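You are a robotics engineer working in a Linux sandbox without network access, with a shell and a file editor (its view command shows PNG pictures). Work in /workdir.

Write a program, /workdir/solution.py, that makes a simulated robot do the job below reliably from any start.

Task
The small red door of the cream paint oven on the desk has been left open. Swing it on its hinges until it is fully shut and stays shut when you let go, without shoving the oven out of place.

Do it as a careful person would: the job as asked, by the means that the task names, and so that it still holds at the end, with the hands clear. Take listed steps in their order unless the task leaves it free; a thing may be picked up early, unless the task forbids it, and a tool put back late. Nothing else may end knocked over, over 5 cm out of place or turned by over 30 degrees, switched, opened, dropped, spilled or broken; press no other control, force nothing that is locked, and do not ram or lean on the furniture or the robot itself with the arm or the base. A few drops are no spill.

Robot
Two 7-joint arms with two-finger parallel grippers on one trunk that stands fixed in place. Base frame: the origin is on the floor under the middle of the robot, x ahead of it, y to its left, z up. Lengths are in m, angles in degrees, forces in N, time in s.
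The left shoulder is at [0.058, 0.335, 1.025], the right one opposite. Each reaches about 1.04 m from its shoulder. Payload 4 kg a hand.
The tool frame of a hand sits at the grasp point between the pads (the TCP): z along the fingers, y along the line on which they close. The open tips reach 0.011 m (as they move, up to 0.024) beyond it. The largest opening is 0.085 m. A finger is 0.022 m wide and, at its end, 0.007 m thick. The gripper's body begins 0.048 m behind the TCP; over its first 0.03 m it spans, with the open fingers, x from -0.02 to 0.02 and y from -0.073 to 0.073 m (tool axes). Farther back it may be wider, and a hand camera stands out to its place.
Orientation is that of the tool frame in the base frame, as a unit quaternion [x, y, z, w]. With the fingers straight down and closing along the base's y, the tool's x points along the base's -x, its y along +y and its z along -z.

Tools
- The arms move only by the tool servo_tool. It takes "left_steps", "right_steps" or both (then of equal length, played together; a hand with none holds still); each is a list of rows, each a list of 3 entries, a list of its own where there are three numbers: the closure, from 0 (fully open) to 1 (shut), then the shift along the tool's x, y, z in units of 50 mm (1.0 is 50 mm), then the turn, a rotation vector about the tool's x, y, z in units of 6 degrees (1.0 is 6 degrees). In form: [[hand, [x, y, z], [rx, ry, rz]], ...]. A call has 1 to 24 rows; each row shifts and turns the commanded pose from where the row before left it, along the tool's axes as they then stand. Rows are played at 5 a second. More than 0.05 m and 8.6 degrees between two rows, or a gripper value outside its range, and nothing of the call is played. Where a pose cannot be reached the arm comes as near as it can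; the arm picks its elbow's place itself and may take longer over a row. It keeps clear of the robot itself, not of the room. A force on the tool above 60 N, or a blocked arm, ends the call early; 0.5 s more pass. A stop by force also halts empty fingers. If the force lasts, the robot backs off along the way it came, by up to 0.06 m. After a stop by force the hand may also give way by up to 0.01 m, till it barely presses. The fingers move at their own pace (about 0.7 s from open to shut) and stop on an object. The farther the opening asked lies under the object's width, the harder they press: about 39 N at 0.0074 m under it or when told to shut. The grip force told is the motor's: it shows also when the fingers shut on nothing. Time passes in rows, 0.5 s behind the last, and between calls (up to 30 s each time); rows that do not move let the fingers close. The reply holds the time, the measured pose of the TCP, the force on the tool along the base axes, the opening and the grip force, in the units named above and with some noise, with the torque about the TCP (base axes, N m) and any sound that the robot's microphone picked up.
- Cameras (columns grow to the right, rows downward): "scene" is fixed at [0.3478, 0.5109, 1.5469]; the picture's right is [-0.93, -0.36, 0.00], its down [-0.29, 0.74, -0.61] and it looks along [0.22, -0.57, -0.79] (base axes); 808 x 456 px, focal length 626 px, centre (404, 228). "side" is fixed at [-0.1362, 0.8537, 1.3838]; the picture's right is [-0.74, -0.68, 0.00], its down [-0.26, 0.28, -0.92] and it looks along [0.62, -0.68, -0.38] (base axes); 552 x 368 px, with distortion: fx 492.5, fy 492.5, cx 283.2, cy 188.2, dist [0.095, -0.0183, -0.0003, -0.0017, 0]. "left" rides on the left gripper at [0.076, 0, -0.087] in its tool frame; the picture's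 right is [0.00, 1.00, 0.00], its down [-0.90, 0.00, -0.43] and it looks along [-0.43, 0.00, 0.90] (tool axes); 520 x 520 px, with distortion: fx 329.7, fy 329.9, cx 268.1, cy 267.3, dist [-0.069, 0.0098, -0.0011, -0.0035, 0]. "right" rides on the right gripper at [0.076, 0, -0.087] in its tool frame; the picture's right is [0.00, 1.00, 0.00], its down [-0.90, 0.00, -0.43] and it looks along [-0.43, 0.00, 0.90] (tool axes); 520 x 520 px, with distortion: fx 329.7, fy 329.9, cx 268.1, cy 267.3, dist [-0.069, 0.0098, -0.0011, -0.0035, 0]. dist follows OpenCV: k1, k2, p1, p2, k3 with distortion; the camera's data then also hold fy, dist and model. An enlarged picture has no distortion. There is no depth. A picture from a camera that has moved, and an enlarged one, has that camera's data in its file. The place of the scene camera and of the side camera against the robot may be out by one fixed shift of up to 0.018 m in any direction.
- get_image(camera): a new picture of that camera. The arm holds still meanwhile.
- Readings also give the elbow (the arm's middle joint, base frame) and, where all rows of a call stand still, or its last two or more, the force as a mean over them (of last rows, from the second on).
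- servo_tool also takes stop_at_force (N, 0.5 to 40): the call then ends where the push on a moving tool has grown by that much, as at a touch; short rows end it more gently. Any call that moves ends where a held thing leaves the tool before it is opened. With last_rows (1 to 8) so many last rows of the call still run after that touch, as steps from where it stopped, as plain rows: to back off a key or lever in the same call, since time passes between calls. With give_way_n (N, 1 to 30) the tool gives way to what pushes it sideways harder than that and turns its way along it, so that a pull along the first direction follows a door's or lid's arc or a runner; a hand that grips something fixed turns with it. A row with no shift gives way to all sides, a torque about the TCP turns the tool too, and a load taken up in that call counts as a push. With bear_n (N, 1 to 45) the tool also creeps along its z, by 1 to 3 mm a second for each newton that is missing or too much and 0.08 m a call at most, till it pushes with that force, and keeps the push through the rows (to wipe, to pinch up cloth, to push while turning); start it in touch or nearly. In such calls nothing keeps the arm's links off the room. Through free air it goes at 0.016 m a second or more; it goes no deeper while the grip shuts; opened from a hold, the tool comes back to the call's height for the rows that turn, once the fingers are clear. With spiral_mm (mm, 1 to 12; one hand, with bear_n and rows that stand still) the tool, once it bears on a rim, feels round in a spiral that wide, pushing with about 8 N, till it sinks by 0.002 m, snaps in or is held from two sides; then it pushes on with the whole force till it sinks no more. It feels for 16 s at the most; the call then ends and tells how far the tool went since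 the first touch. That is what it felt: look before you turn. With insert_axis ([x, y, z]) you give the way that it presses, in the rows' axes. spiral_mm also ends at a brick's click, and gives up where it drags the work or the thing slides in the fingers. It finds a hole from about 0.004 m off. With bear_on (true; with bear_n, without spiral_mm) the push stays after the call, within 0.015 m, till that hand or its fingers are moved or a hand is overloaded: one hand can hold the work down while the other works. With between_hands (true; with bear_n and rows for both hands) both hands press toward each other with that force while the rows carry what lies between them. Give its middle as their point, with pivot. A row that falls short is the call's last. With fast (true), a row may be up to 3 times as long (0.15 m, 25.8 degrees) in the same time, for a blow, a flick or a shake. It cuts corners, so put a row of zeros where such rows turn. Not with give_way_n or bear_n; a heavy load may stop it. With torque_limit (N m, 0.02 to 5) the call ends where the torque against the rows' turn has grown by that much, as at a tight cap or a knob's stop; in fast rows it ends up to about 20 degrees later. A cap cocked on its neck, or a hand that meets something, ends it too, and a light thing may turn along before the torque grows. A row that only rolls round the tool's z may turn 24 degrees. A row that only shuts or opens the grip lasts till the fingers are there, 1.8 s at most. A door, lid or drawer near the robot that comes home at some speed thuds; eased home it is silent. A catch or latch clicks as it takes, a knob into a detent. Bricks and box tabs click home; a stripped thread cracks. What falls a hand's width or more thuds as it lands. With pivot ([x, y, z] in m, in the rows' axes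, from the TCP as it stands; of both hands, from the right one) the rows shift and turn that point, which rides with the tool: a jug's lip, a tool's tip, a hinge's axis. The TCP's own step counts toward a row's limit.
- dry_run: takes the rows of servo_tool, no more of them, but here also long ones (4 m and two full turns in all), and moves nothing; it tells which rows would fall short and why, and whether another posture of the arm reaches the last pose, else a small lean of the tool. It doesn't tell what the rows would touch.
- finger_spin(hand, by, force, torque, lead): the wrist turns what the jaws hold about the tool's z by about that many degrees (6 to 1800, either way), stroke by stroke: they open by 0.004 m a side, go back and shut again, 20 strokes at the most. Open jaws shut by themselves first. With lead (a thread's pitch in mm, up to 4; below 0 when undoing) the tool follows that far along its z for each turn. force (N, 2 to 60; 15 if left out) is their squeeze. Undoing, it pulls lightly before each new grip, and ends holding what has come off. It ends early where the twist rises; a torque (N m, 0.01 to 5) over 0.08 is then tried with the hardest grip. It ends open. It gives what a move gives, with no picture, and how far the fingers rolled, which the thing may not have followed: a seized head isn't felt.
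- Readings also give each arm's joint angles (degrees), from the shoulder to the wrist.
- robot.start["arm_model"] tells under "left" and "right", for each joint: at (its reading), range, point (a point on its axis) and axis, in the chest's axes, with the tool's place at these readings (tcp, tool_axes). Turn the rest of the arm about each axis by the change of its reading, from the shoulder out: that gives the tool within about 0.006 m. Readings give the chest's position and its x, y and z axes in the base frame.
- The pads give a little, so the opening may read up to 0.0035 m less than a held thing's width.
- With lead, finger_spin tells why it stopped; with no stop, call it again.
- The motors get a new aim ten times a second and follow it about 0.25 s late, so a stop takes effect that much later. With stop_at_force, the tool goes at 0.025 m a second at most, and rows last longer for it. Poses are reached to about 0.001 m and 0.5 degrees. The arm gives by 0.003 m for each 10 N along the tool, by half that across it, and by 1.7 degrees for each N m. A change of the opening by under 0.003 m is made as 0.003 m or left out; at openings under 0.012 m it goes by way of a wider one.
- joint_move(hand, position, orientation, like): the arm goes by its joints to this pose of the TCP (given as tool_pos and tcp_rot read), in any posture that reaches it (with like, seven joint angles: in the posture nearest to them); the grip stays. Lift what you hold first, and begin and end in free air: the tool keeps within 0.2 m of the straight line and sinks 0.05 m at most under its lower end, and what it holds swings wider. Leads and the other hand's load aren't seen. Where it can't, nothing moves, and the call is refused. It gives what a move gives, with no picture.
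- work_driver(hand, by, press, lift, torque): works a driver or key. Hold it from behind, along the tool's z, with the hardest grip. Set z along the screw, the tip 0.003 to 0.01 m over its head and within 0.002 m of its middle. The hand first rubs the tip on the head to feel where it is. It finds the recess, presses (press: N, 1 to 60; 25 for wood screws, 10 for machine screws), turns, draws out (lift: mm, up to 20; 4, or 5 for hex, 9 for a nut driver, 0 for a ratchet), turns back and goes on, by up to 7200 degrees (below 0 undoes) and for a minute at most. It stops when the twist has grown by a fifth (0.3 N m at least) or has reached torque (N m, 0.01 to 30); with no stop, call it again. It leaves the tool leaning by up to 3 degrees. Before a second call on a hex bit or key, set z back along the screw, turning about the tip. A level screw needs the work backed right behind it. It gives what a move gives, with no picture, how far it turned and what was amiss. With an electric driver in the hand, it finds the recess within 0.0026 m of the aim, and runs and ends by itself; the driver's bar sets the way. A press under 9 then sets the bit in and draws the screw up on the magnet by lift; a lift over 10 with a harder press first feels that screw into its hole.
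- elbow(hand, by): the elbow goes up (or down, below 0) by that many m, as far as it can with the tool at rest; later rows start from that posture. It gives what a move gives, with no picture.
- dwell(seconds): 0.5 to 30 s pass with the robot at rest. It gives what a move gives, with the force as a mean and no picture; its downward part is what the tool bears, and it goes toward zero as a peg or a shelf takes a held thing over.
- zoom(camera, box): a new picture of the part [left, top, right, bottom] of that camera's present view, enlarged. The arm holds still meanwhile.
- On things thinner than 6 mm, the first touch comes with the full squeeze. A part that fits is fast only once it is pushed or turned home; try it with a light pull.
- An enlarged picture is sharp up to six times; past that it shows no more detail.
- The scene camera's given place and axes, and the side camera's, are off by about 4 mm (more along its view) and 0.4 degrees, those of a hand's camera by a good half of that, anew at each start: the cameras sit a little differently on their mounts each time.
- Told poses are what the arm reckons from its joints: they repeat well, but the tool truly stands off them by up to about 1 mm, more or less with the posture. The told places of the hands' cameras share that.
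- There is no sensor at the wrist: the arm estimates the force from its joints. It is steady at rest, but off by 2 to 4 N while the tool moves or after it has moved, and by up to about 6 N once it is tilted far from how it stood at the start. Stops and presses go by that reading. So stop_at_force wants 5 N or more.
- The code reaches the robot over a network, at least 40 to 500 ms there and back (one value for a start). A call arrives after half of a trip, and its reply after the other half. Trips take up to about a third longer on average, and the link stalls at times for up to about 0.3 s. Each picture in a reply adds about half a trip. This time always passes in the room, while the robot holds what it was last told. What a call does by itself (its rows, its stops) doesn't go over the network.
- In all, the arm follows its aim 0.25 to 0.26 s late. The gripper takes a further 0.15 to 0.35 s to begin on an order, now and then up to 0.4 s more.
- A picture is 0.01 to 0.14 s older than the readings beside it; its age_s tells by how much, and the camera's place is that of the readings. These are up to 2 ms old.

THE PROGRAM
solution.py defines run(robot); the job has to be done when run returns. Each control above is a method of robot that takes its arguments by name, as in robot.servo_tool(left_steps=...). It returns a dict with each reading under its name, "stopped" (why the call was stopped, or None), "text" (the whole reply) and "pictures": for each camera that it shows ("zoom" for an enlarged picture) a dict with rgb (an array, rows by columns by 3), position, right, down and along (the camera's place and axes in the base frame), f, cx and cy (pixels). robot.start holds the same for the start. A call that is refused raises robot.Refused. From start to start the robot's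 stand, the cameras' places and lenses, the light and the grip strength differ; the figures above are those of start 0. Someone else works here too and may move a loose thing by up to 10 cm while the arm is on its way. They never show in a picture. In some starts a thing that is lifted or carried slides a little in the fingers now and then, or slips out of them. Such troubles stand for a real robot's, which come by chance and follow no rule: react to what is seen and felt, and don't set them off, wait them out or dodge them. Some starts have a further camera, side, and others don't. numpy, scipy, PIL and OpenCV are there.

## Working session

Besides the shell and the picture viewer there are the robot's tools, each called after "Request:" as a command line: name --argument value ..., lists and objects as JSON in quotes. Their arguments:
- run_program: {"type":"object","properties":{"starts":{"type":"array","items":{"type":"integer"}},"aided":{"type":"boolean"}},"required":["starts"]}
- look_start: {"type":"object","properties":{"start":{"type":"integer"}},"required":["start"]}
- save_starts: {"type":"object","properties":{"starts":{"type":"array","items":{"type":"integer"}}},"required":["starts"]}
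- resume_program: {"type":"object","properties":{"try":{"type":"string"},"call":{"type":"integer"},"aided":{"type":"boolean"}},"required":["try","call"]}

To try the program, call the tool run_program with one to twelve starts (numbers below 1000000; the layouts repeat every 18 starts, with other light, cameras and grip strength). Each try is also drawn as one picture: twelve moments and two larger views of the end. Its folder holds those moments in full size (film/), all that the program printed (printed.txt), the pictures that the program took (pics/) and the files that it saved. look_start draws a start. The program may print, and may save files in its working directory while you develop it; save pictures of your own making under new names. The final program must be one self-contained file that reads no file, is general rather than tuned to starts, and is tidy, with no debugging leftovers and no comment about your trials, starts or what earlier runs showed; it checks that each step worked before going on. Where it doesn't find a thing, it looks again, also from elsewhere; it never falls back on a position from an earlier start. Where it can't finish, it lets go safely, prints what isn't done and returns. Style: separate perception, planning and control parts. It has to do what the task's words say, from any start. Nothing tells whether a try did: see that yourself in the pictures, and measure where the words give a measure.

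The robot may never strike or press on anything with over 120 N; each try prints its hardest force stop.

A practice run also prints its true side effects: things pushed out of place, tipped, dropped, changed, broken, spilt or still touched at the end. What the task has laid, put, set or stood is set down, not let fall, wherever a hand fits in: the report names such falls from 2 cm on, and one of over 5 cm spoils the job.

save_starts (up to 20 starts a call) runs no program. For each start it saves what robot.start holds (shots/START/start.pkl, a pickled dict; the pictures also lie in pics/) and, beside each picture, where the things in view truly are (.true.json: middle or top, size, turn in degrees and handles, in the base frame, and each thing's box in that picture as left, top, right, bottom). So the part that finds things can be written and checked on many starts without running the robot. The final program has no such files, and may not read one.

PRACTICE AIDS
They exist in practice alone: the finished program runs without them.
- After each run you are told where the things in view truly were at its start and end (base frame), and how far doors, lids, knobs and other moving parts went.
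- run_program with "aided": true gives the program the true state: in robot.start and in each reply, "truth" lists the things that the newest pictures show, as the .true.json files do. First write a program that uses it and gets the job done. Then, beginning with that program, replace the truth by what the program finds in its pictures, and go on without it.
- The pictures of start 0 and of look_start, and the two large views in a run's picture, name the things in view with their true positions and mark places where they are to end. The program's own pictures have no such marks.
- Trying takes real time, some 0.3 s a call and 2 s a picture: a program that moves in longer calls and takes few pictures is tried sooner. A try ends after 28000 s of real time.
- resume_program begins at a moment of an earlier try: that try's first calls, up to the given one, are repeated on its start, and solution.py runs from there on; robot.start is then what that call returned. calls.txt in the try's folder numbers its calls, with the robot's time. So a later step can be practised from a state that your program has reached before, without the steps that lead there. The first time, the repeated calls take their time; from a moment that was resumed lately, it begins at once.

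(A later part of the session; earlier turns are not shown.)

Request:
run_program --starts '[11]' --aided true

```text
start 11: the program ran to its end; ended at 77 s after 85 calls; force stops 0; side effects: none; picture: runs/004_start11/film.png
truly, at the start (base frame, m): oven door middle [0.615, 0.171, 0.824], turned to 80.0 degrees (shut 0.0, open 110.0); seventh left small parts cabinet drawer middle [0.452, -0.388, 1.051], slid to 0.0 (shut 0.0, open 0.125); bottom left small parts cabinet drawer middle [0.452, -0.388, 1.015], slid to 0.0 (shut 0.0, open 0.125); sixth left small parts cabinet drawer middle [0.452, -0.388, 1.088], slid to 0.0 (shut 0.0, open 0.125); fifth left small parts cabinet drawer middle [0.452, -0.388, 1.124], slid to 0.0 (shut 0.0, open 0.125); repair card middle [0.53, 0.276, 0.74], turned 35.0 degrees; seventh second small parts cabinet drawer middle [0.384, -0.456, 1.051], slid to 0.0 (shut 0.0, open 0.125); sixth second small parts cabinet drawer middle [0.384, -0.456, 1.088], slid to 0.0 (shut 0.0, open 0.125); ink pad middle [0.643, 0.396, 0.748], turned -45.0 degrees; test key of the track tester middle [0.585, 0.494, 0.762], slid to -0.0 (shut 0.0, open 0.002); track tester middle [0.555, 0.555, 0.756], turned -45.0 degrees; seventh third small parts cabinet drawer middle [0.315, -0.525, 1.051], slid to 0.0 (shut 0.0, open 0.125); bottom third small parts cabinet drawer middle [0.315, -0.525, 1.015], slid to 0.0 (shut 0.0, open 0.125); sixth third small parts cabinet drawer middle [0.315, -0.525, 1.088], slid to 0.0 (shut 0.0, open 0.125); rubber stamp middle [0.714, 0.488, 0.779], turned -45.0 degrees; brass sheet middle [0.686, 0.078, 0.741], turned -45.0 degrees
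truly, at the end (base frame, m): oven door middle [0.782, 0.184, 0.824], turned to 0.0 degrees (shut 0.0, open 110.0); seventh left small parts cabinet drawer middle [0.452, -0.388, 1.051], slid to 0.0 (shut 0.0, open 0.125); bottom left small parts cabinet drawer middle [0.452, -0.388, 1.015], slid to 0.0 (shut 0.0, open 0.125); sixth left small parts cabinet drawer middle [0.452, -0.388, 1.088], slid to 0.0 (shut 0.0, open 0.125); fifth left small parts cabinet drawer middle [0.452, -0.388, 1.124], slid to 0.0 (shut 0.0, open 0.125); paint oven middle [0.872, 0.235, 0.822], turned -45.0 degrees; brass sheet middle [0.686, 0.078, 0.741], turned -45.0 degrees; seventh second small parts cabinet drawer middle [0.384, -0.456, 1.051], slid to 0.0 (shut 0.0, open 0.125); bottom second small parts cabinet drawer middle [0.384, -0.456, 1.015], slid to 0.0 (shut 0.0, open 0.125); sixth second small parts cabinet drawer middle [0.384, -0.456, 1.088], slid to 0.0 (shut 0.0, open 0.125); repair card middle [0.53, 0.276, 0.74], turned 35.0 degrees; fifth second small parts cabinet drawer middle [0.384, -0.456, 1.124], slid to 0.0 (shut 0.0, open 0.125); ink pad middle [0.643, 0.396, 0.748], turned -45.0 degrees; oven dial middle [0.89, 0.073, 0.802], turned to 0.0 degrees (shut 0.0, open 120.0); rubber stamp middle [0.714, 0.488, 0.779], turned -45.0 degrees; pin vice middle [0.785, 0.514, 0.803], turned -45.0 degrees
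truly, parts that move: oven door turns from 0 (shut) to 110 (open) degrees: 80 at the start, -0 to 80 on the way, 0 at the end; seventh left small parts cabinet drawer slides from 0 (shut) to 125 (open) mm: 0 at the start, 0 to 0 on the way, 0 at the end; bottom left small parts cabinet drawer slides from 0 (shut) to 125 (open) mm: 0 at the start, 0 to 0 on the way, 0 at the end; sixth left small parts cabinet drawer slides from 0 (shut) to 125 (open) mm: 0 at the start, 0 to 0 on the way, 0 at the end; fifth left small parts cabinet drawer slides from 0 (shut) to 125 (open) mm: 0 at the start, 0 to 0 on the way, 0 at the end; seventh second small parts cabinet drawer slides from 0 (shut) to 125 (open) mm: 0 at the start, 0 to 0 on the way, 0 at the end; sixth second small parts cabinet drawer slides from 0 (shut) to 125 (open) mm: 0 at the start, 0 to 0 on the way, 0 at the end; test key of the track tester slides from 0 (shut) to 2 (open) mm: -0 at the start, -0 to -0 on the way, -0 at the end
2.3, [0.69, 0.277, 0.82])
>> 53.9 [ 0.4 -0.  -0.2] [0.8, -2.5, 0.9] [24.7, 54.4, 7.9, 56.8, 12.2, 44.2, -37.8] (1.6, [0.69, 0.277, 0.82]) []
>> 55.0 [ 0.3 -0.1 -0.3] [1.0, -2.4, 0.9] [24.8, 54.4, 8.0, 56.8, 12.2, 44.1, -37.8] (1.6, [0.69, 0.277, 0.82]) []
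shot (1.6, [0.69, 0.277, 0.82])
>> 56.0 [-0.1 -0.6 -0. ] [1.2, -2.3, 0.9] [24.8, 54.3, 8.2, 57.4, 12.1, 43.2, -38.5] (1.1, [0.69, 0.277, 0.82]) []
>> 57.1 [-0.1 -0.7  0.1] [1.2, -2.4, 0.8] [24.8, 54.3, 8.2, 57.4, 12.1, 43.2, -38.5] (1.1, [0.69, 0.277, 0.82]) []
shot (1.1, [0.69, 0.277, 0.82])
>> 58.1 [0.2 0.8 0.1] [2.2, -2.8, 0.5] [24.4, 54.4, 8.1, 57.0, 12.0, 43.3, -38.1] (0.2, [0.69, 0.277, 0.82]) []
>> 59.3 [ 0.2  0.8 -0.1] [2.5, -2.1, 0.0] [24.7, 54.6, 8.4, 56.7, 12.3, 43.8, -38.3] (0.1, [0.69, 0.277, 0.82]) []
shot (0.1, [0.69, 0.277, 0.82])
>> 60.3 [-0.  -1.2  0.2] [1.8, -2.3, -0.2] [24.5, 54.8, 8.2, 56.2, 11.9, 44.0, -38.5] (-0.0, [0.69, 0.277, 0.82]) []
>> 61.5 [-0.4 -0.8  0.3] [2.8, -3.4, -0.5] [24.5, 54.7, 8.2, 56.5, 11.9, 43.8, -38.5] (-0.0, [0.69, 0.277, 0.82]) []
shot (-0.0, [0.69, 0.277, 0.82])
>> 62.5 [-1.8 -1.8  0.2] [-1.0, -5.5, 0.4] [24.7, 54.7, 8.5, 56.7, 12.2, 43.5, -38.5] (-0.0, [0.69, 0.277, 0.82]) []
>> 63.6 [-1.8 -1.8  0.2] [-0.9, -5.4, 0.5] [24.7, 54.7, 8.5, 56.6, 12.2, 43.5, -38.5] (-0.0, [0.69, 0.277, 0.82]) []
shot (-0.0, [0.69, 0.277, 0.82])
>> 64.7 [-3.3 -3.2  0.2] [-7.3, -6.9, 1.9] [24.7, 54.7, 8.7, 56.7, 12.1, 43.4, -38.9] (-0.0, [0.69, 0.277, 0.82]) []
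>> 65.8 [-3.3 -3.2  0.2] [-7.3, -6.8, 2.0] [24.7, 54.7, 8.7, 56.7, 12.1, 43.4, -38.9] (-0.0, [0.69, 0.277, 0.82]) []
shot (-0.0, [0.69, 0.277, 0.82])
>> 66.9 [-4.4 -5.4  0.1] [-15.4, -9.9, 3.5] [25.1, 55.0, 9.1, 56.1, 12.1, 43.9, -39.5] (-0.0, [0.69, 0.277, 0.82]) []
>> 68.0 [-4.3 -5.4  0.1] [-15.3, -9.9, 3.1] [25.0, 55.0, 9.0, 56.1, 12.1, 43.9, -39.4] (-0.0, [0.69, 0.277, 0.82]) []
shot (-0.0, [0.69, 0.277, 0.82])
shot (-0.0, [0.69, 0.277, 0.82])
>> 69.6 [ 9.7 11.1 -1.4] [2.5, -2.1, 1.1] [29.1, 52.6, 10.9, 62.2, 13.3, 40.4, -43.3] (0.0, [0.69, 0.277, 0.82]) []
shot (0.0, [0.69, 0.277, 0.82])
>> 71.5 [ 0.4 -0.2  0.5] [1.6, -3.3, 1.7] [28.4, 47.0, 8.8, 49.7, 11.4, 59.1, -37.7] (0.0, [0.69, 0.277, 0.82]) []
shot (0.0, [0.69, 0.277, 0.82])
>> 73.7 [-0.1  0.7 -0.2] [3.5, -3.0, 0.7] [42.1, 28.5, 17.4, 82.5, 23.5, 47.8, -60.6] (0.0, [0.69, 0.277, 0.82]) []
shot (0.0, [0.69, 0.277, 0.82])
>> 76.1 [ 0.  -0.2 -0. ] [0.8, -1.4, 0.4] [7.8, 26.2, -5.4, 84.4, 5.1, 40.8, -5.3] (0.0, [0.69, 0.277, 0.82]) []
shot (0.0, [0.69, 0.277, 0.82])
```

```bash
cd /workdir; grep -v '^shot' runs/004_start11/printed.txt | cut -c1-230 | head -42; python3 - <<'E'
import pickle,cv2,numpy as np
log=pickle.load(open('/workdir/runs/004_start11/log.pkl','rb'))
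ims=[]
for s in log:
    for c,p in s['pictures'].items():
        if c!='scene':
            print(c,{k:(v if k!='rgb' else v.shape) for k,v in p.items() if k in('rgb','f','cx','cy','position')})
            ims.append(cv2.resize(p['rgb'],(340,340),interpolation=cv2.INTER_AREA))
while len(ims)%5: ims.append(ims[0]*0)
cv2.imwrite('/workdir/dev/c.png',np.vstack([np.hstack(ims[i:i+5]) for i in range(0,len(ims),5)])[...,::-1])
E
```

```text
jm [ -7.   1.   4. 114. -39.  41.  66.] 6.460481390288936e-05
>> 6.8 [ 0.1 -0.  -0.6] [1.2, -2.6, -0.1] [5.9, 0.3, 17.3, 114.2, -39.4, 41.2, 65.8] (80.0, [0.69, 0.277, 0.82]) []
>> 10.4 [ 0.   0.3 -0.1] [3.8, -1.8, 2.5] [34.7, 9.7, -6.3, 98.6, 36.6, 56.2, -72.6] (80.0, [0.69, 0.277, 0.82]) []
>> 13.1 [-0.4 -0.4 -0.1] [1.9, -2.3, 1.3] [10.3, 20.8, -14.3, 93.8, 6.8, 54.2, -6.1] (80.0, [0.69, 0.277, 0.82]) []
>> 14.7 [-0.3 -0.7 -0.5] [4.1, -0.7, 2.0] [12.0, 28.3, -12.1, 103.1, 9.6, 37.8, -9.3] (80.0, [0.69, 0.277, 0.82]) []
>> 15.7 [-0.7  0.3  0. ] [0.6, -0.5, 0.9] [13.9, 31.1, -11.4, 97.8, 10.1, 40.0, -10.3] (80.0, [0.69, 0.277, 0.82]) []
>> 18.5 [ 0.3 -0.2  0.7] [1.6, -0.5, 0.7] [18.4, 35.2, -8.5, 90.2, 11.1, 41.3, -15.9] (69.9, [0.69, 0.277, 0.82]) []
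>> 22.1 [0.6 0.7 0.3] [-1.3, -1.4, 2.1] [22.7, 40.6, -3.6, 80.8, 11.6, 41.0, -24.0] (49.9, [0.69, 0.277, 0.82]) []
>> 25.5 [-0.8 -0.5 -0.9] [-1.2, -2.4, 2.3] [25.1, 46.6, 1.3, 70.2, 11.8, 42.6, -30.5] (30.5, [0.69, 0.277, 0.82]) []
>> 28.9 [ 0.1 -0.3  0.6] [2.1, -2.1, -0.1] [25.2, 51.9, 6.0, 61.2, 12.2, 42.9, -35.9] (10.2, [0.69, 0.277, 0.82]) []
>> 30.0 [ 0.3  0.1 -1. ] [2.2, -3.1, 1.3] [24.9, 52.3, 5.9, 60.6, 12.1, 43.0, -35.5] (9.3, [0.69, 0.277, 0.82]) []
>> 31.1 [ 0.4  0.4 -0.2] [2.3, -2.9, 1.4] [24.9, 52.2, 5.9, 60.7, 12.1, 43.0, -35.5] (9.2, [0.69, 0.277, 0.82]) []
>> 32.1 [-0.6 -0.5 -0.2] [1.6, -2.3, 0.6] [25.2, 52.5, 6.4, 60.1, 12.0, 43.5, -36.4] (8.9, [0.69, 0.277, 0.82]) []
>> 33.3 [-0.6 -0.4 -0.3] [1.6, -2.3, 0.6] [25.1, 52.5, 6.4, 60.1, 12.0, 43.5, -36.4] (8.9, [0.69, 0.277, 0.82]) []
>> 34.4 [0.4 0.4 0.2] [1.6, -1.9, 0.7] [24.8, 52.8, 6.2, 59.4, 11.9, 43.9, -36.0] (7.8, [0.69, 0.277, 0.82]) []
>> 35.6 [0.4 0.3 0.3] [1.7, -2.0, 0.7] [24.8, 52.8, 6.2, 59.4, 11.9, 43.8, -36.0] (7.8, [0.69, 0.277, 0.82]) []
>> 36.6 [ 0.2 -0.9 -0.2] [2.5, -2.4, 1.8] [25.2, 52.9, 6.8, 59.5, 12.1, 43.4, -36.8] (7.3, [0.69, 0.277, 0.82]) []
>> 37.7 [ 0.  -0.4 -0. ] [2.4, -2.3, 1.7] [25.1, 52.8, 6.8, 59.7, 12.1, 43.3, -36.8] (7.3, [0.69, 0.277, 0.82]) []
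>> 38.8 [ 0.2 -0.   0.2] [2.1, -3.0, 1.6] [24.9, 53.0, 6.7, 59.2, 12.0, 43.5, -36.6] (6.6, [0.69, 0.277, 0.82]) []
>> 39.9 [0.1 0.1 0.4] [2.1, -3.0, 1.6] [24.9, 53.0, 6.7, 59.3, 12.0, 43.5, -36.5] (6.6, [0.69, 0.277, 0.82]) []
>> 41.0 [ 0.  -0.1  0.1] [1.9, -3.3, 2.1] [25.2, 53.1, 7.2, 59.4, 12.2, 42.9, -37.3] (5.8, [0.69, 0.277, 0.82]) []
>> 42.1 [-0.1 -0.1 -0.4] [1.9, -3.3, 2.0] [25.2, 53.1, 7.2, 59.4, 12.2, 42.9, -37.3] (5.8, [0.69, 0.277, 0.82]) []
>> 43.1 [ 0.2 -0.1 -0.4] [1.8, -3.7, 2.4] [24.9, 53.3, 7.1, 59.0, 12.2, 43.1, -37.1] (5.2, [0.69, 0.277, 0.82]) []
>> 44.2 [ 0.2 -0.1 -0.1] [1.8, -3.6, 2.3] [24.9, 53.3, 7.1, 59.0, 12.2, 43.1, -37.1] (5.2, [0.69, 0.277, 0.82]) []
>> 45.2 [-0.2 -0.  -0.4] [1.2, -3.1, 2.0] [24.9, 53.5, 7.3, 58.4, 12.1, 43.6, -37.4] (4.4, [0.69, 0.277, 0.82]) []
>> 46.4 [-0.2 -0.1  0.1] [1.4, -3.1, 2.1] [24.9, 53.5, 7.3, 58.5, 12.1, 43.5, -37.4] (4.4, [0.69, 0.277, 0.82]) []
>> 47.4 [-0.4  0.2 -0.1] [1.7, -3.2, 1.8] [24.7, 53.7, 7.2, 58.1, 12.0, 43.7, -37.1] (3.9, [0.69, 0.277, 0.82]) []
>> 48.6 [-0.4 -0.   0.1] [1.6, -3.2, 1.8] [24.7, 53.7, 7.2, 58.1, 12.0, 43.7, -37.1] (3.9, [0.69, 0.277, 0.82]) []
>> 49.6 [ 0.1 -0.1  0.1] [0.8, -3.3, 1.2] [24.9, 53.8, 7.7, 58.2, 12.2, 43.2, -37.8] (3.1, [0.69, 0.277, 0.82]) []
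>> 50.7 [0.2 0.4 0.6] [0.9, -3.1, 1.2] [24.9, 53.7, 7.7, 58.2, 12.2, 43.2, -37.8] (3.0, [0.69, 0.277, 0.82]) []
>> 51.7 [-0.3 -0.2 -1.1] [1.1, -3.0, 1.7] [25.1, 54.2, 8.1, 57.4, 12.3, 43.9, -38.1] (2.3, [0.69, 0.277, 0.82]) []
>> 52.9 [-0.2  0.3 -0.4] [1.5, -2.7, 1.8] [25.0, 54.2, 8.1, 57.5, 12.3, 43.8, -38.1] (2.3, [0.69, 0.277, 0.82]) []
>> 53.9 [ 0.4 -0.  -0.2] [0.8, -2.5, 0.9] [24.7, 54.4, 7.9, 56.8, 12.2, 44.2, -37.8] (1.6, [0.69, 0.277, 0.82]) []
>> 55.0 [ 0.3 -0.1 -0.3] [1.0, -2.4, 0.9] [24.8, 54.4, 8.0, 56.8, 12.2, 44.1, -37.8] (1.6, [0.69, 0.277, 0.82]) []
>> 56.0 [-0.1 -0.6 -0. ] [1.2, -2.3, 0.9] [24.8, 54.3, 8.2, 57.4, 12.1, 43.2, -38.5] (1.1, [0.69, 0.277, 0.82]) []
>> 57.1 [-0.1 -0.7  0.1] [1.2, -2.4, 0.8] [24.8, 54.3, 8.2, 57.4, 12.1, 43.2, -38.5] (1.1, [0.69, 0.277, 0.82]) []
>> 58.1 [0.2 0.8 0.1] [2.2, -2.8, 0.5] [24.4, 54.4, 8.1, 57.0, 12.0, 43.3, -38.1] (0.2, [0.69, 0.277, 0.82]) []
>> 59.3 [ 0.2  0.8 -0.1] [2.5, -2.1, 0.0] [24.7, 54.6, 8.4, 56.7, 12.3, 43.8, -38.3] (0.1, [0.69, 0.277, 0.82]) []
>> 60.3 [-0.  -1.2  0.2] [1.8, -2.3, -0.2] [24.5, 54.8, 8.2, 56.2, 11.9, 44.0, -38.5] (-0.0, [0.69, 0.277, 0.82]) []
>> 61.5 [-0.4 -0.8  0.3] [2.8, -3.4, -0.5] [24.5, 54.7, 8.2, 56.5, 11.9, 43.8, -38.5] (-0.0, [0.69, 0.277, 0.82]) []
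>> 62.5 [-1.8 -1.8  0.2] [-1.0, -5.5, 0.4] [24.7, 54.7, 8.5, 56.7, 12.2, 43.5, -38.5] (-0.0, [0.69, 0.277, 0.82]) []
>> 63.6 [-1.8 -1.8  0.2] [-0.9, -5.4, 0.5] [24.7, 54.7, 8.5, 56.6, 12.2, 43.5, -38.5] (-0.0, [0.69, 0.277, 0.82]) []
left {'position': array([0.5188, 0.2862, 1.1906]), 'f': 329.7, 'cx': 268.1, 'cy': 267.3, 'rgb': (520, 520, 3)}
zoom {'position': array([0.5187, 0.2861, 1.1907]), 'f': 447.3, 'cx': 269.0, 'cy': 397.9, 'rgb': (520, 520, 3)}
left {'position': array([0.5235, 0.1421, 1.2037]), 'f': 329.7, 'cx': 268.1, 'cy': 267.3, 'rgb': (520, 520, 3)}
zoom {'position': array([0.5233, 0.1421, 1.2038]), 'f': 447.3, 'cx': 269.0, 'cy': 397.9, 'rgb': (520, 520, 3)}
left {'position': array([0.5747, 0.1352, 1.0904]), 'f': 329.7, 'cx': 268.1, 'cy': 267.3, 'rgb': (520, 520, 3)}
left {'position': array([0.5753, 0.1358, 0.99  ]), 'f': 329.7, 'cx': 268.1, 'cy': 267.3, 'rgb': (520, 520, 3)}
left {'position': array([0.599 , 0.1188, 0.9905]), 'f': 329.7, 'cx': 268.1, 'cy': 267.3, 'rgb': (520, 520, 3)}
left {'position': array([0.6369, 0.0937, 0.993 ]), 'f': 329.7, 'cx': 268.1, 'cy': 267.3, 'rgb': (520, 520, 3)}
left {'position': array([0.6923, 0.0797, 0.9959]), 'f': 329.7, 'cx': 268.1, 'cy': 267.3, 'rgb': (520, 520, 3)}
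left {'position': array([0.7497, 0.0837, 0.9978]), 'f': 329.7, 'cx': 268.1, 'cy': 267.3, 'rgb': (520, 520, 3)}
left {'position': array([0.8028, 0.1092, 1.0004]), 'f': 329.7, 'cx': 268.1, 'cy': 267.3, 'rgb': (520, 520, 3)}
left {'position': array([0.828 , 0.1307, 1.0003]), 'f': 329.7, 'cx': 268.1, 'cy': 267.3, 'rgb': (520, 520, 3)}
left {'position': array([0.8019, 0.1084, 0.9994]), 'f': 329.7, 'cx': 268.1, 'cy': 267.3, 'rgb': (520, 520, 3)}
left {'position': array([0.7947, 0.0974, 1.1205]), 'f': 329.7, 'cx': 268.1, 'cy': 267.3, 'rgb': (520, 520, 3)}
left {'position': array([0.6618, 0.1375, 1.1485]), 'f': 329.7, 'cx': 268.1, 'cy': 267.3, 'rgb': (520, 520, 3)}
zoom {'position': array([0.6621, 0.1374, 1.1486]), 'f': 447.3, 'cx': 269.0, 'cy': 397.9, 'rgb': (520, 520, 3)}
left {'position': array([0.6998, 0.2052, 1.1339]), 'f': 329.7, 'cx': 268.1, 'cy': 267.3, 'rgb': (520, 520, 3)}
zoom {'position': array([0.6998, 0.2051, 1.1338]), 'f': 447.3, 'cx': 269.0, 'cy': 397.9, 'rgb': (520, 520, 3)}
```

View /workdir/runs/004_start11/film.png

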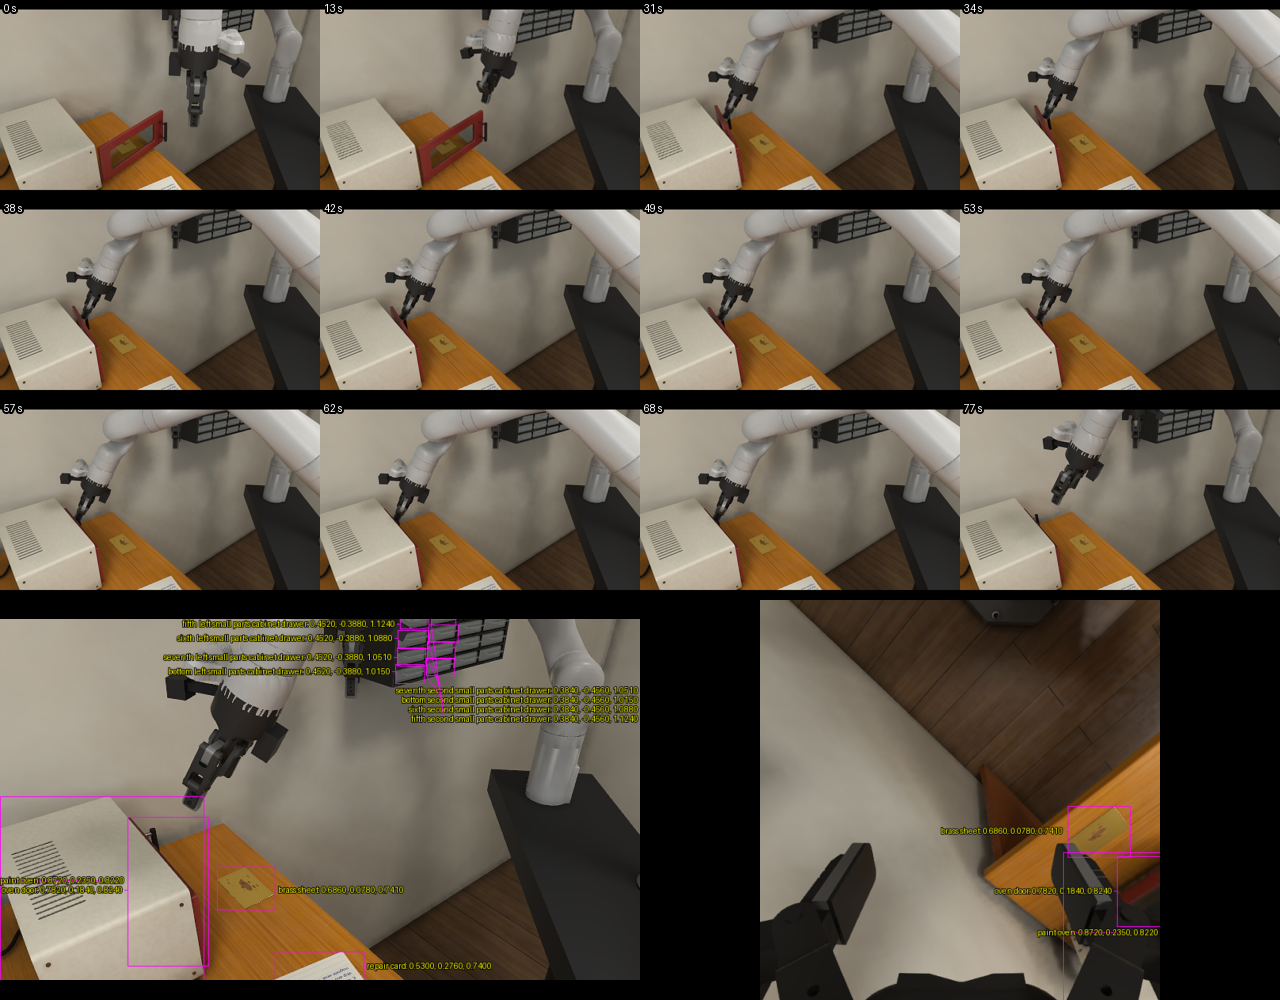

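View /workdir/dev/c.png

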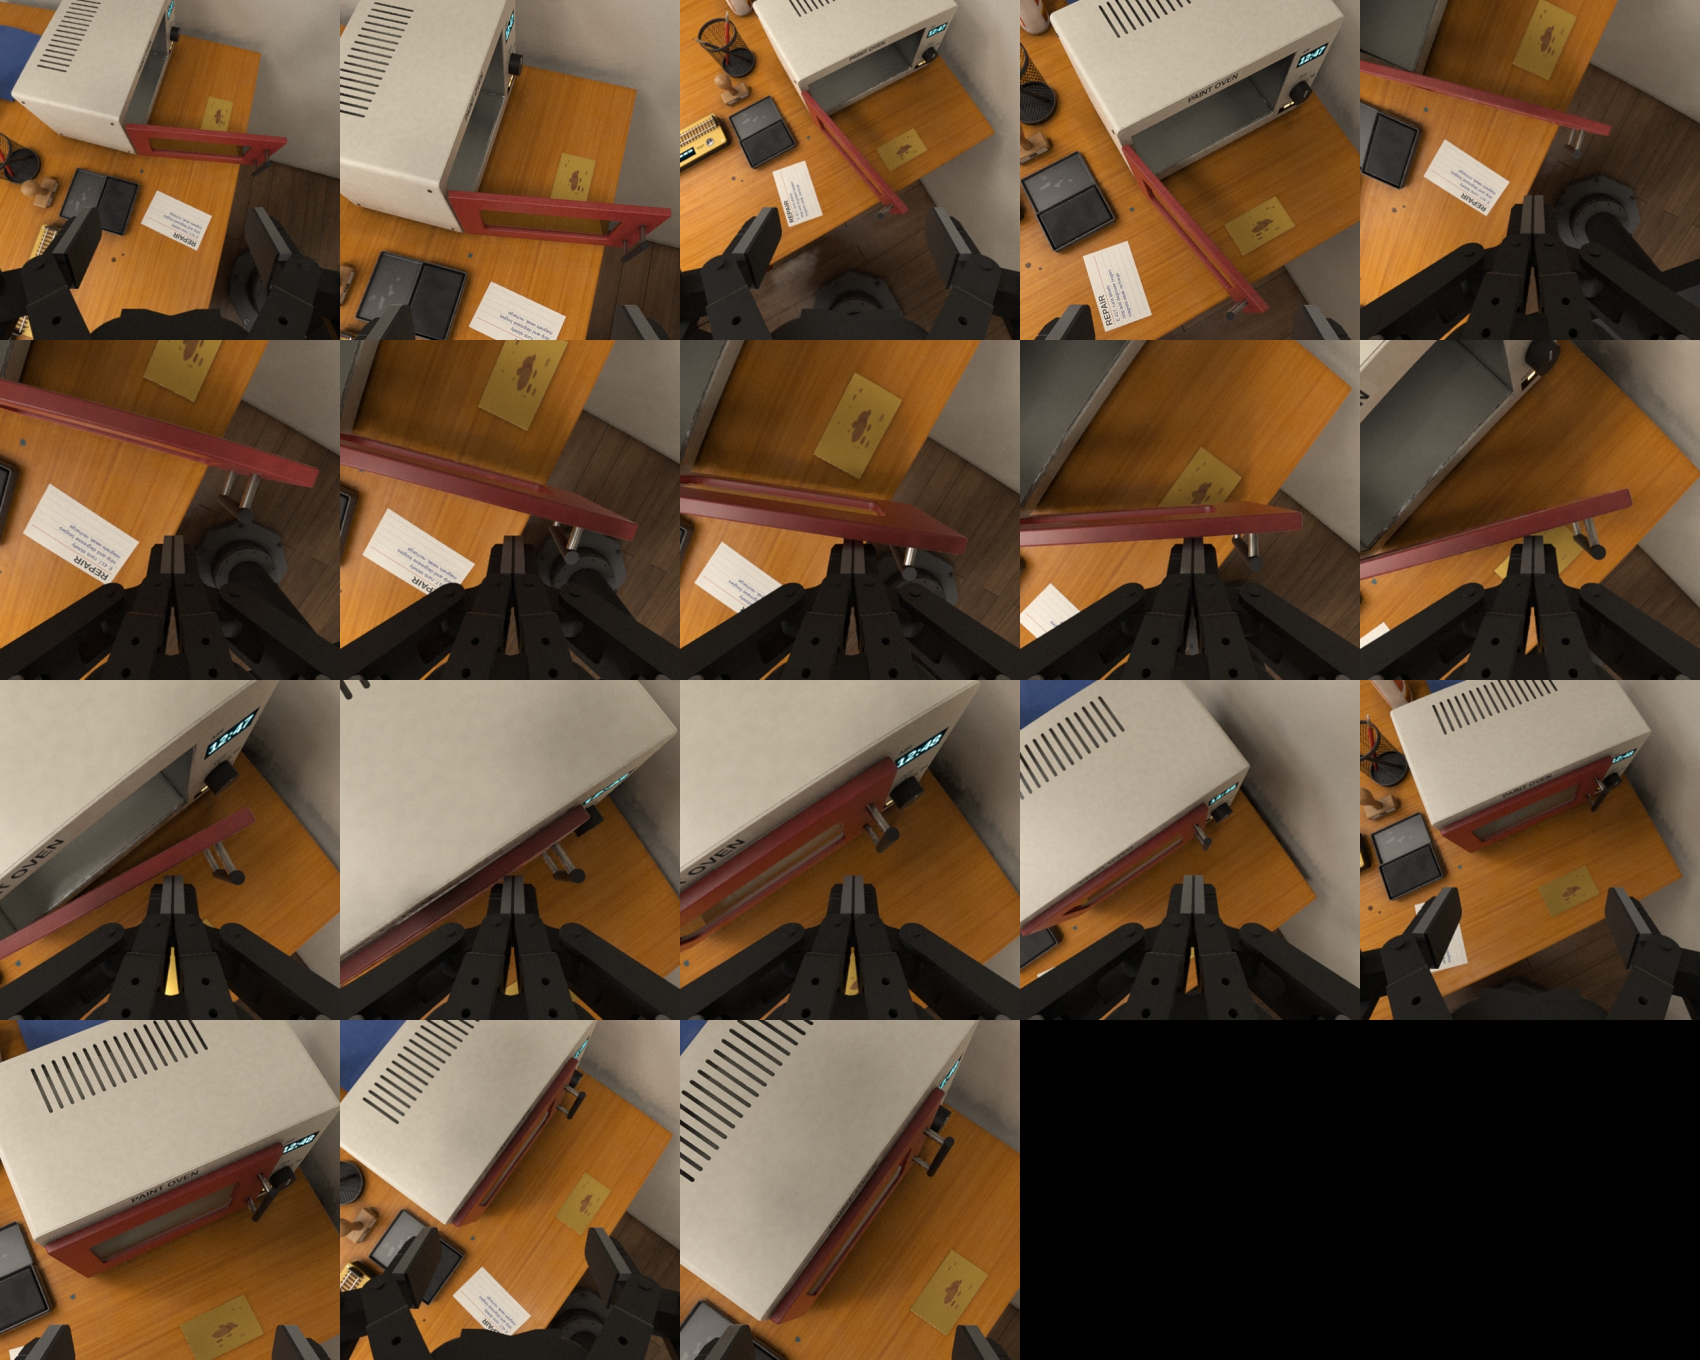

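```bash
cd /workdir; cat > dev/ov.py <<'E'
import pickle,cv2,numpy as np,itertools
log=pickle.load(open('/workdir/runs/004_start11/log.pkl','rb'))
Z=[s['pictures']['zoom'] for s in log if 'zoom' in s['pictures']]
def proj(p,X):
    d=X-p['position']; z=d@p['along']; return np.c_[p['f']*(d@p['right'])/z+p['cx'],p.get('fy',p['f'])*(d@p['down'])/z+p['cy']]
def frame(a):
    a=np.radians(a); return np.array([[np.cos(a),np.sin(a),0],[-np.sin(a),np.cos(a),0],[0,0,1]])
H=np.array([0.69,0.277,0]); out=[]; S=1.7
for p,th in zip(Z,(80,80,0,0)):
    im=cv2.resize(p['rgb'],None,fx=S,fy=S,interpolation=cv2.INTER_CUBIC)
    def box(lo,hi,F,col):
        C=np.array(list(itertools.product(*zip(lo,hi))))
        P=(proj(p,C@F+H)+.5)*S-.5
        for i,j in itertools.combinations(range(8),2):
            if bin(i^j).count('1')==1: cv2.line(im,tuple((P[i]*16).astype(int)),tuple((P[j]*16).astype(int)),col,1,cv2.LINE_AA,4)
    box([0,-.005,.762],[.25,.005,.886],frame(-45-th),(0,255,0))
    box([-.002,.0065,.745],[.318,.1915,.905],frame(-45),(0,0,255))
    box([.008,.0065,.768],[.243,.0065,.88],frame(-45),(0,255,255))
    out.append(im)
cv2.imwrite('dev/c.png',np.vstack([np.hstack(out[:2]),np.hstack(out[2:])])[...,::-1])
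E
python3 dev/ov.py
```

```text
(no output)
```

View /workdir/dev/c.png

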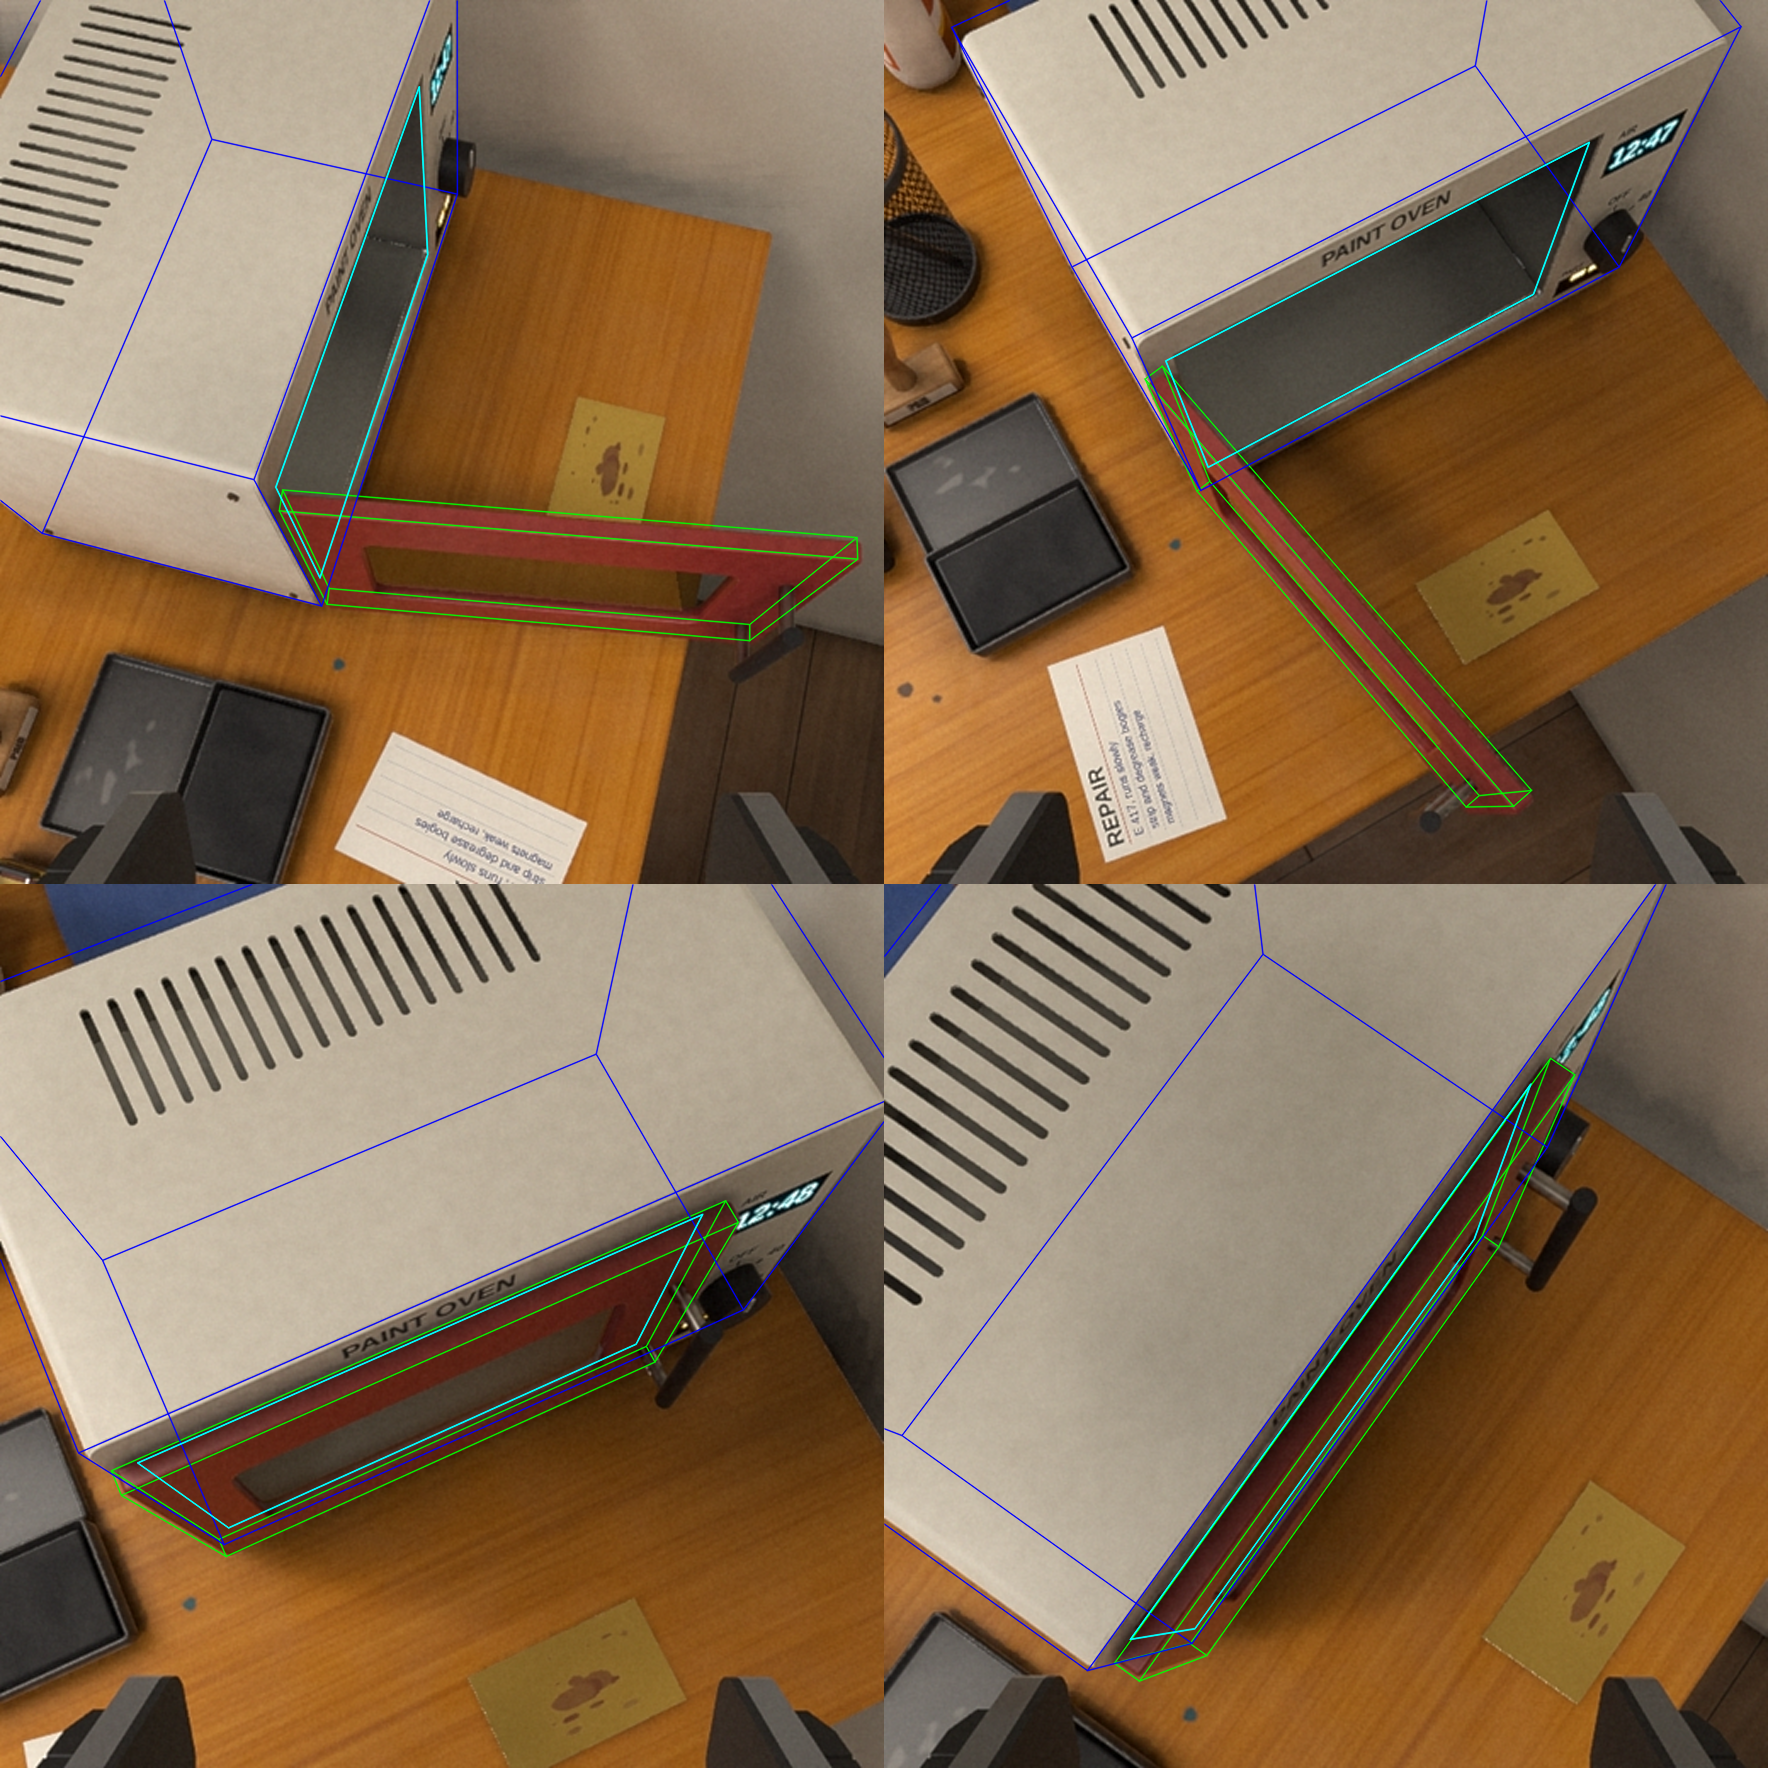

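Request:
save_starts --starts '[18,19,20,21,22,23,24,25,26,27,28,29,30,31,32,33,34,35,36,37]'

```text
shots/18: start.pkl, pics/000_scene.true.json, pics/000_right.true.json, pics/000_left.true.json, pics/000_side.true.json
shots/19: start.pkl, pics/000_scene.true.json, pics/000_right.true.json, pics/000_left.true.json, pics/000_side.true.json
shots/20: start.pkl, pics/000_scene.true.json, pics/000_right.true.json, pics/000_left.true.json, pics/000_side.true.json
shots/21: start.pkl, pics/000_scene.true.json, pics/000_right.true.json, pics/000_left.true.json, pics/000_side.true.json
shots/22: start.pkl, pics/000_scene.true.json, pics/000_right.true.json, pics/000_left.true.json, pics/000_side.true.json
shots/23: start.pkl, pics/000_scene.true.json, pics/000_right.true.json, pics/000_left.true.json, pics/000_side.true.json
shots/24: start.pkl, pics/000_scene.true.json, pics/000_right.true.json, pics/000_left.true.json, pics/000_side.true.json
shots/25: start.pkl, pics/000_scene.true.json, pics/000_right.true.json, pics/000_left.true.json, pics/000_side.true.json
shots/26: start.pkl, pics/000_scene.true.json, pics/000_right.true.json, pics/000_left.true.json, pics/000_side.true.json
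shots/27: start.pkl, pics/000_scene.true.json, pics/000_right.true.json, pics/000_left.true.json, pics/000_side.true.json
shots/28: start.pkl, pics/000_scene.true.json, pics/000_right.true.json, pics/000_left.true.json, pics/000_side.true.json
shots/29: start.pkl, pics/000_scene.true.json, pics/000_right.true.json, pics/000_left.true.json, pics/000_side.true.json
shots/30: start.pkl, pics/000_scene.true.json, pics/000_right.true.json, pics/000_left.true.json, pics/000_side.true.json
shots/31: start.pkl, pics/000_scene.true.json, pics/000_right.true.json, pics/000_left.true.json, pics/000_side.true.json
shots/32: start.pkl, pics/000_scene.true.json, pics/000_right.true.json, pics/000_left.true.json, pics/000_side.true.json
shots/33: start.pkl, pics/000_scene.true.json, pics/000_right.true.json, pics/000_left.true.json, pics/000_side.true.json
shots/34: start.pkl, pics/000_scene.true.json, pics/000_right.true.json, pics/000_left.true.json, pics/000_side.true.json
shots/35: start.pkl, pics/000_scene.true.json, pics/000_right.true.json, pics/000_left.true.json, pics/000_side.true.json
shots/36: start.pkl, pics/000_scene.true.json, pics/000_right.true.json, pics/000_left.true.json, pics/000_side.true.json
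shots/37: start.pkl, pics/000_scene.true.json, pics/000_right.true.json, pics/000_left.true.json, pics/000_side.true.json
```

Request:
save_starts --starts '[38,39,40,41,42,43,44,45,46,47,48,49,50,51,52,53,54,55,56,57]'

```text
shots/38: start.pkl, pics/000_scene.true.json, pics/000_right.true.json, pics/000_left.true.json, pics/000_side.true.json
shots/39: start.pkl, pics/000_scene.true.json, pics/000_right.true.json, pics/000_left.true.json, pics/000_side.true.json
shots/40: start.pkl, pics/000_scene.true.json, pics/000_right.true.json, pics/000_left.true.json, pics/000_side.true.json
shots/41: start.pkl, pics/000_scene.true.json, pics/000_right.true.json, pics/000_left.true.json, pics/000_side.true.json
shots/42: start.pkl, pics/000_scene.true.json, pics/000_right.true.json, pics/000_left.true.json, pics/000_side.true.json
shots/43: start.pkl, pics/000_scene.true.json, pics/000_right.true.json, pics/000_left.true.json, pics/000_side.true.json
shots/44: start.pkl, pics/000_scene.true.json, pics/000_right.true.json, pics/000_left.true.json, pics/000_side.true.json
shots/45: start.pkl, pics/000_scene.true.json, pics/000_right.true.json, pics/000_left.true.json, pics/000_side.true.json
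shots/46: start.pkl, pics/000_scene.true.json, pics/000_right.true.json, pics/000_left.true.json, pics/000_side.true.json
shots/47: start.pkl, pics/000_scene.true.json, pics/000_right.true.json, pics/000_left.true.json, pics/000_side.true.json
shots/48: start.pkl, pics/000_scene.true.json, pics/000_right.true.json, pics/000_left.true.json, pics/000_side.true.json
shots/49: start.pkl, pics/000_scene.true.json, pics/000_right.true.json, pics/000_left.true.json, pics/000_side.true.json
shots/50: start.pkl, pics/000_scene.true.json, pics/000_right.true.json, pics/000_left.true.json, pics/000_side.true.json
shots/51: start.pkl, pics/000_scene.true.json, pics/000_right.true.json, pics/000_left.true.json, pics/000_side.true.json
shots/52: start.pkl, pics/000_scene.true.json, pics/000_right.true.json, pics/000_left.true.json, pics/000_side.true.json
shots/53: start.pkl, pics/000_scene.true.json, pics/000_right.true.json, pics/000_left.true.json, pics/000_side.true.json
shots/54: start.pkl, pics/000_scene.true.json, pics/000_right.true.json, pics/000_left.true.json, pics/000_side.true.json
shots/55: start.pkl, pics/000_scene.true.json, pics/000_right.true.json, pics/000_left.true.json, pics/000_side.true.json
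shots/56: start.pkl, pics/000_scene.true.json, pics/000_right.true.json, pics/000_left.true.json, pics/000_side.true.json
shots/57: start.pkl, pics/000_scene.true.json, pics/000_right.true.json, pics/000_left.true.json, pics/000_side.true.json
```

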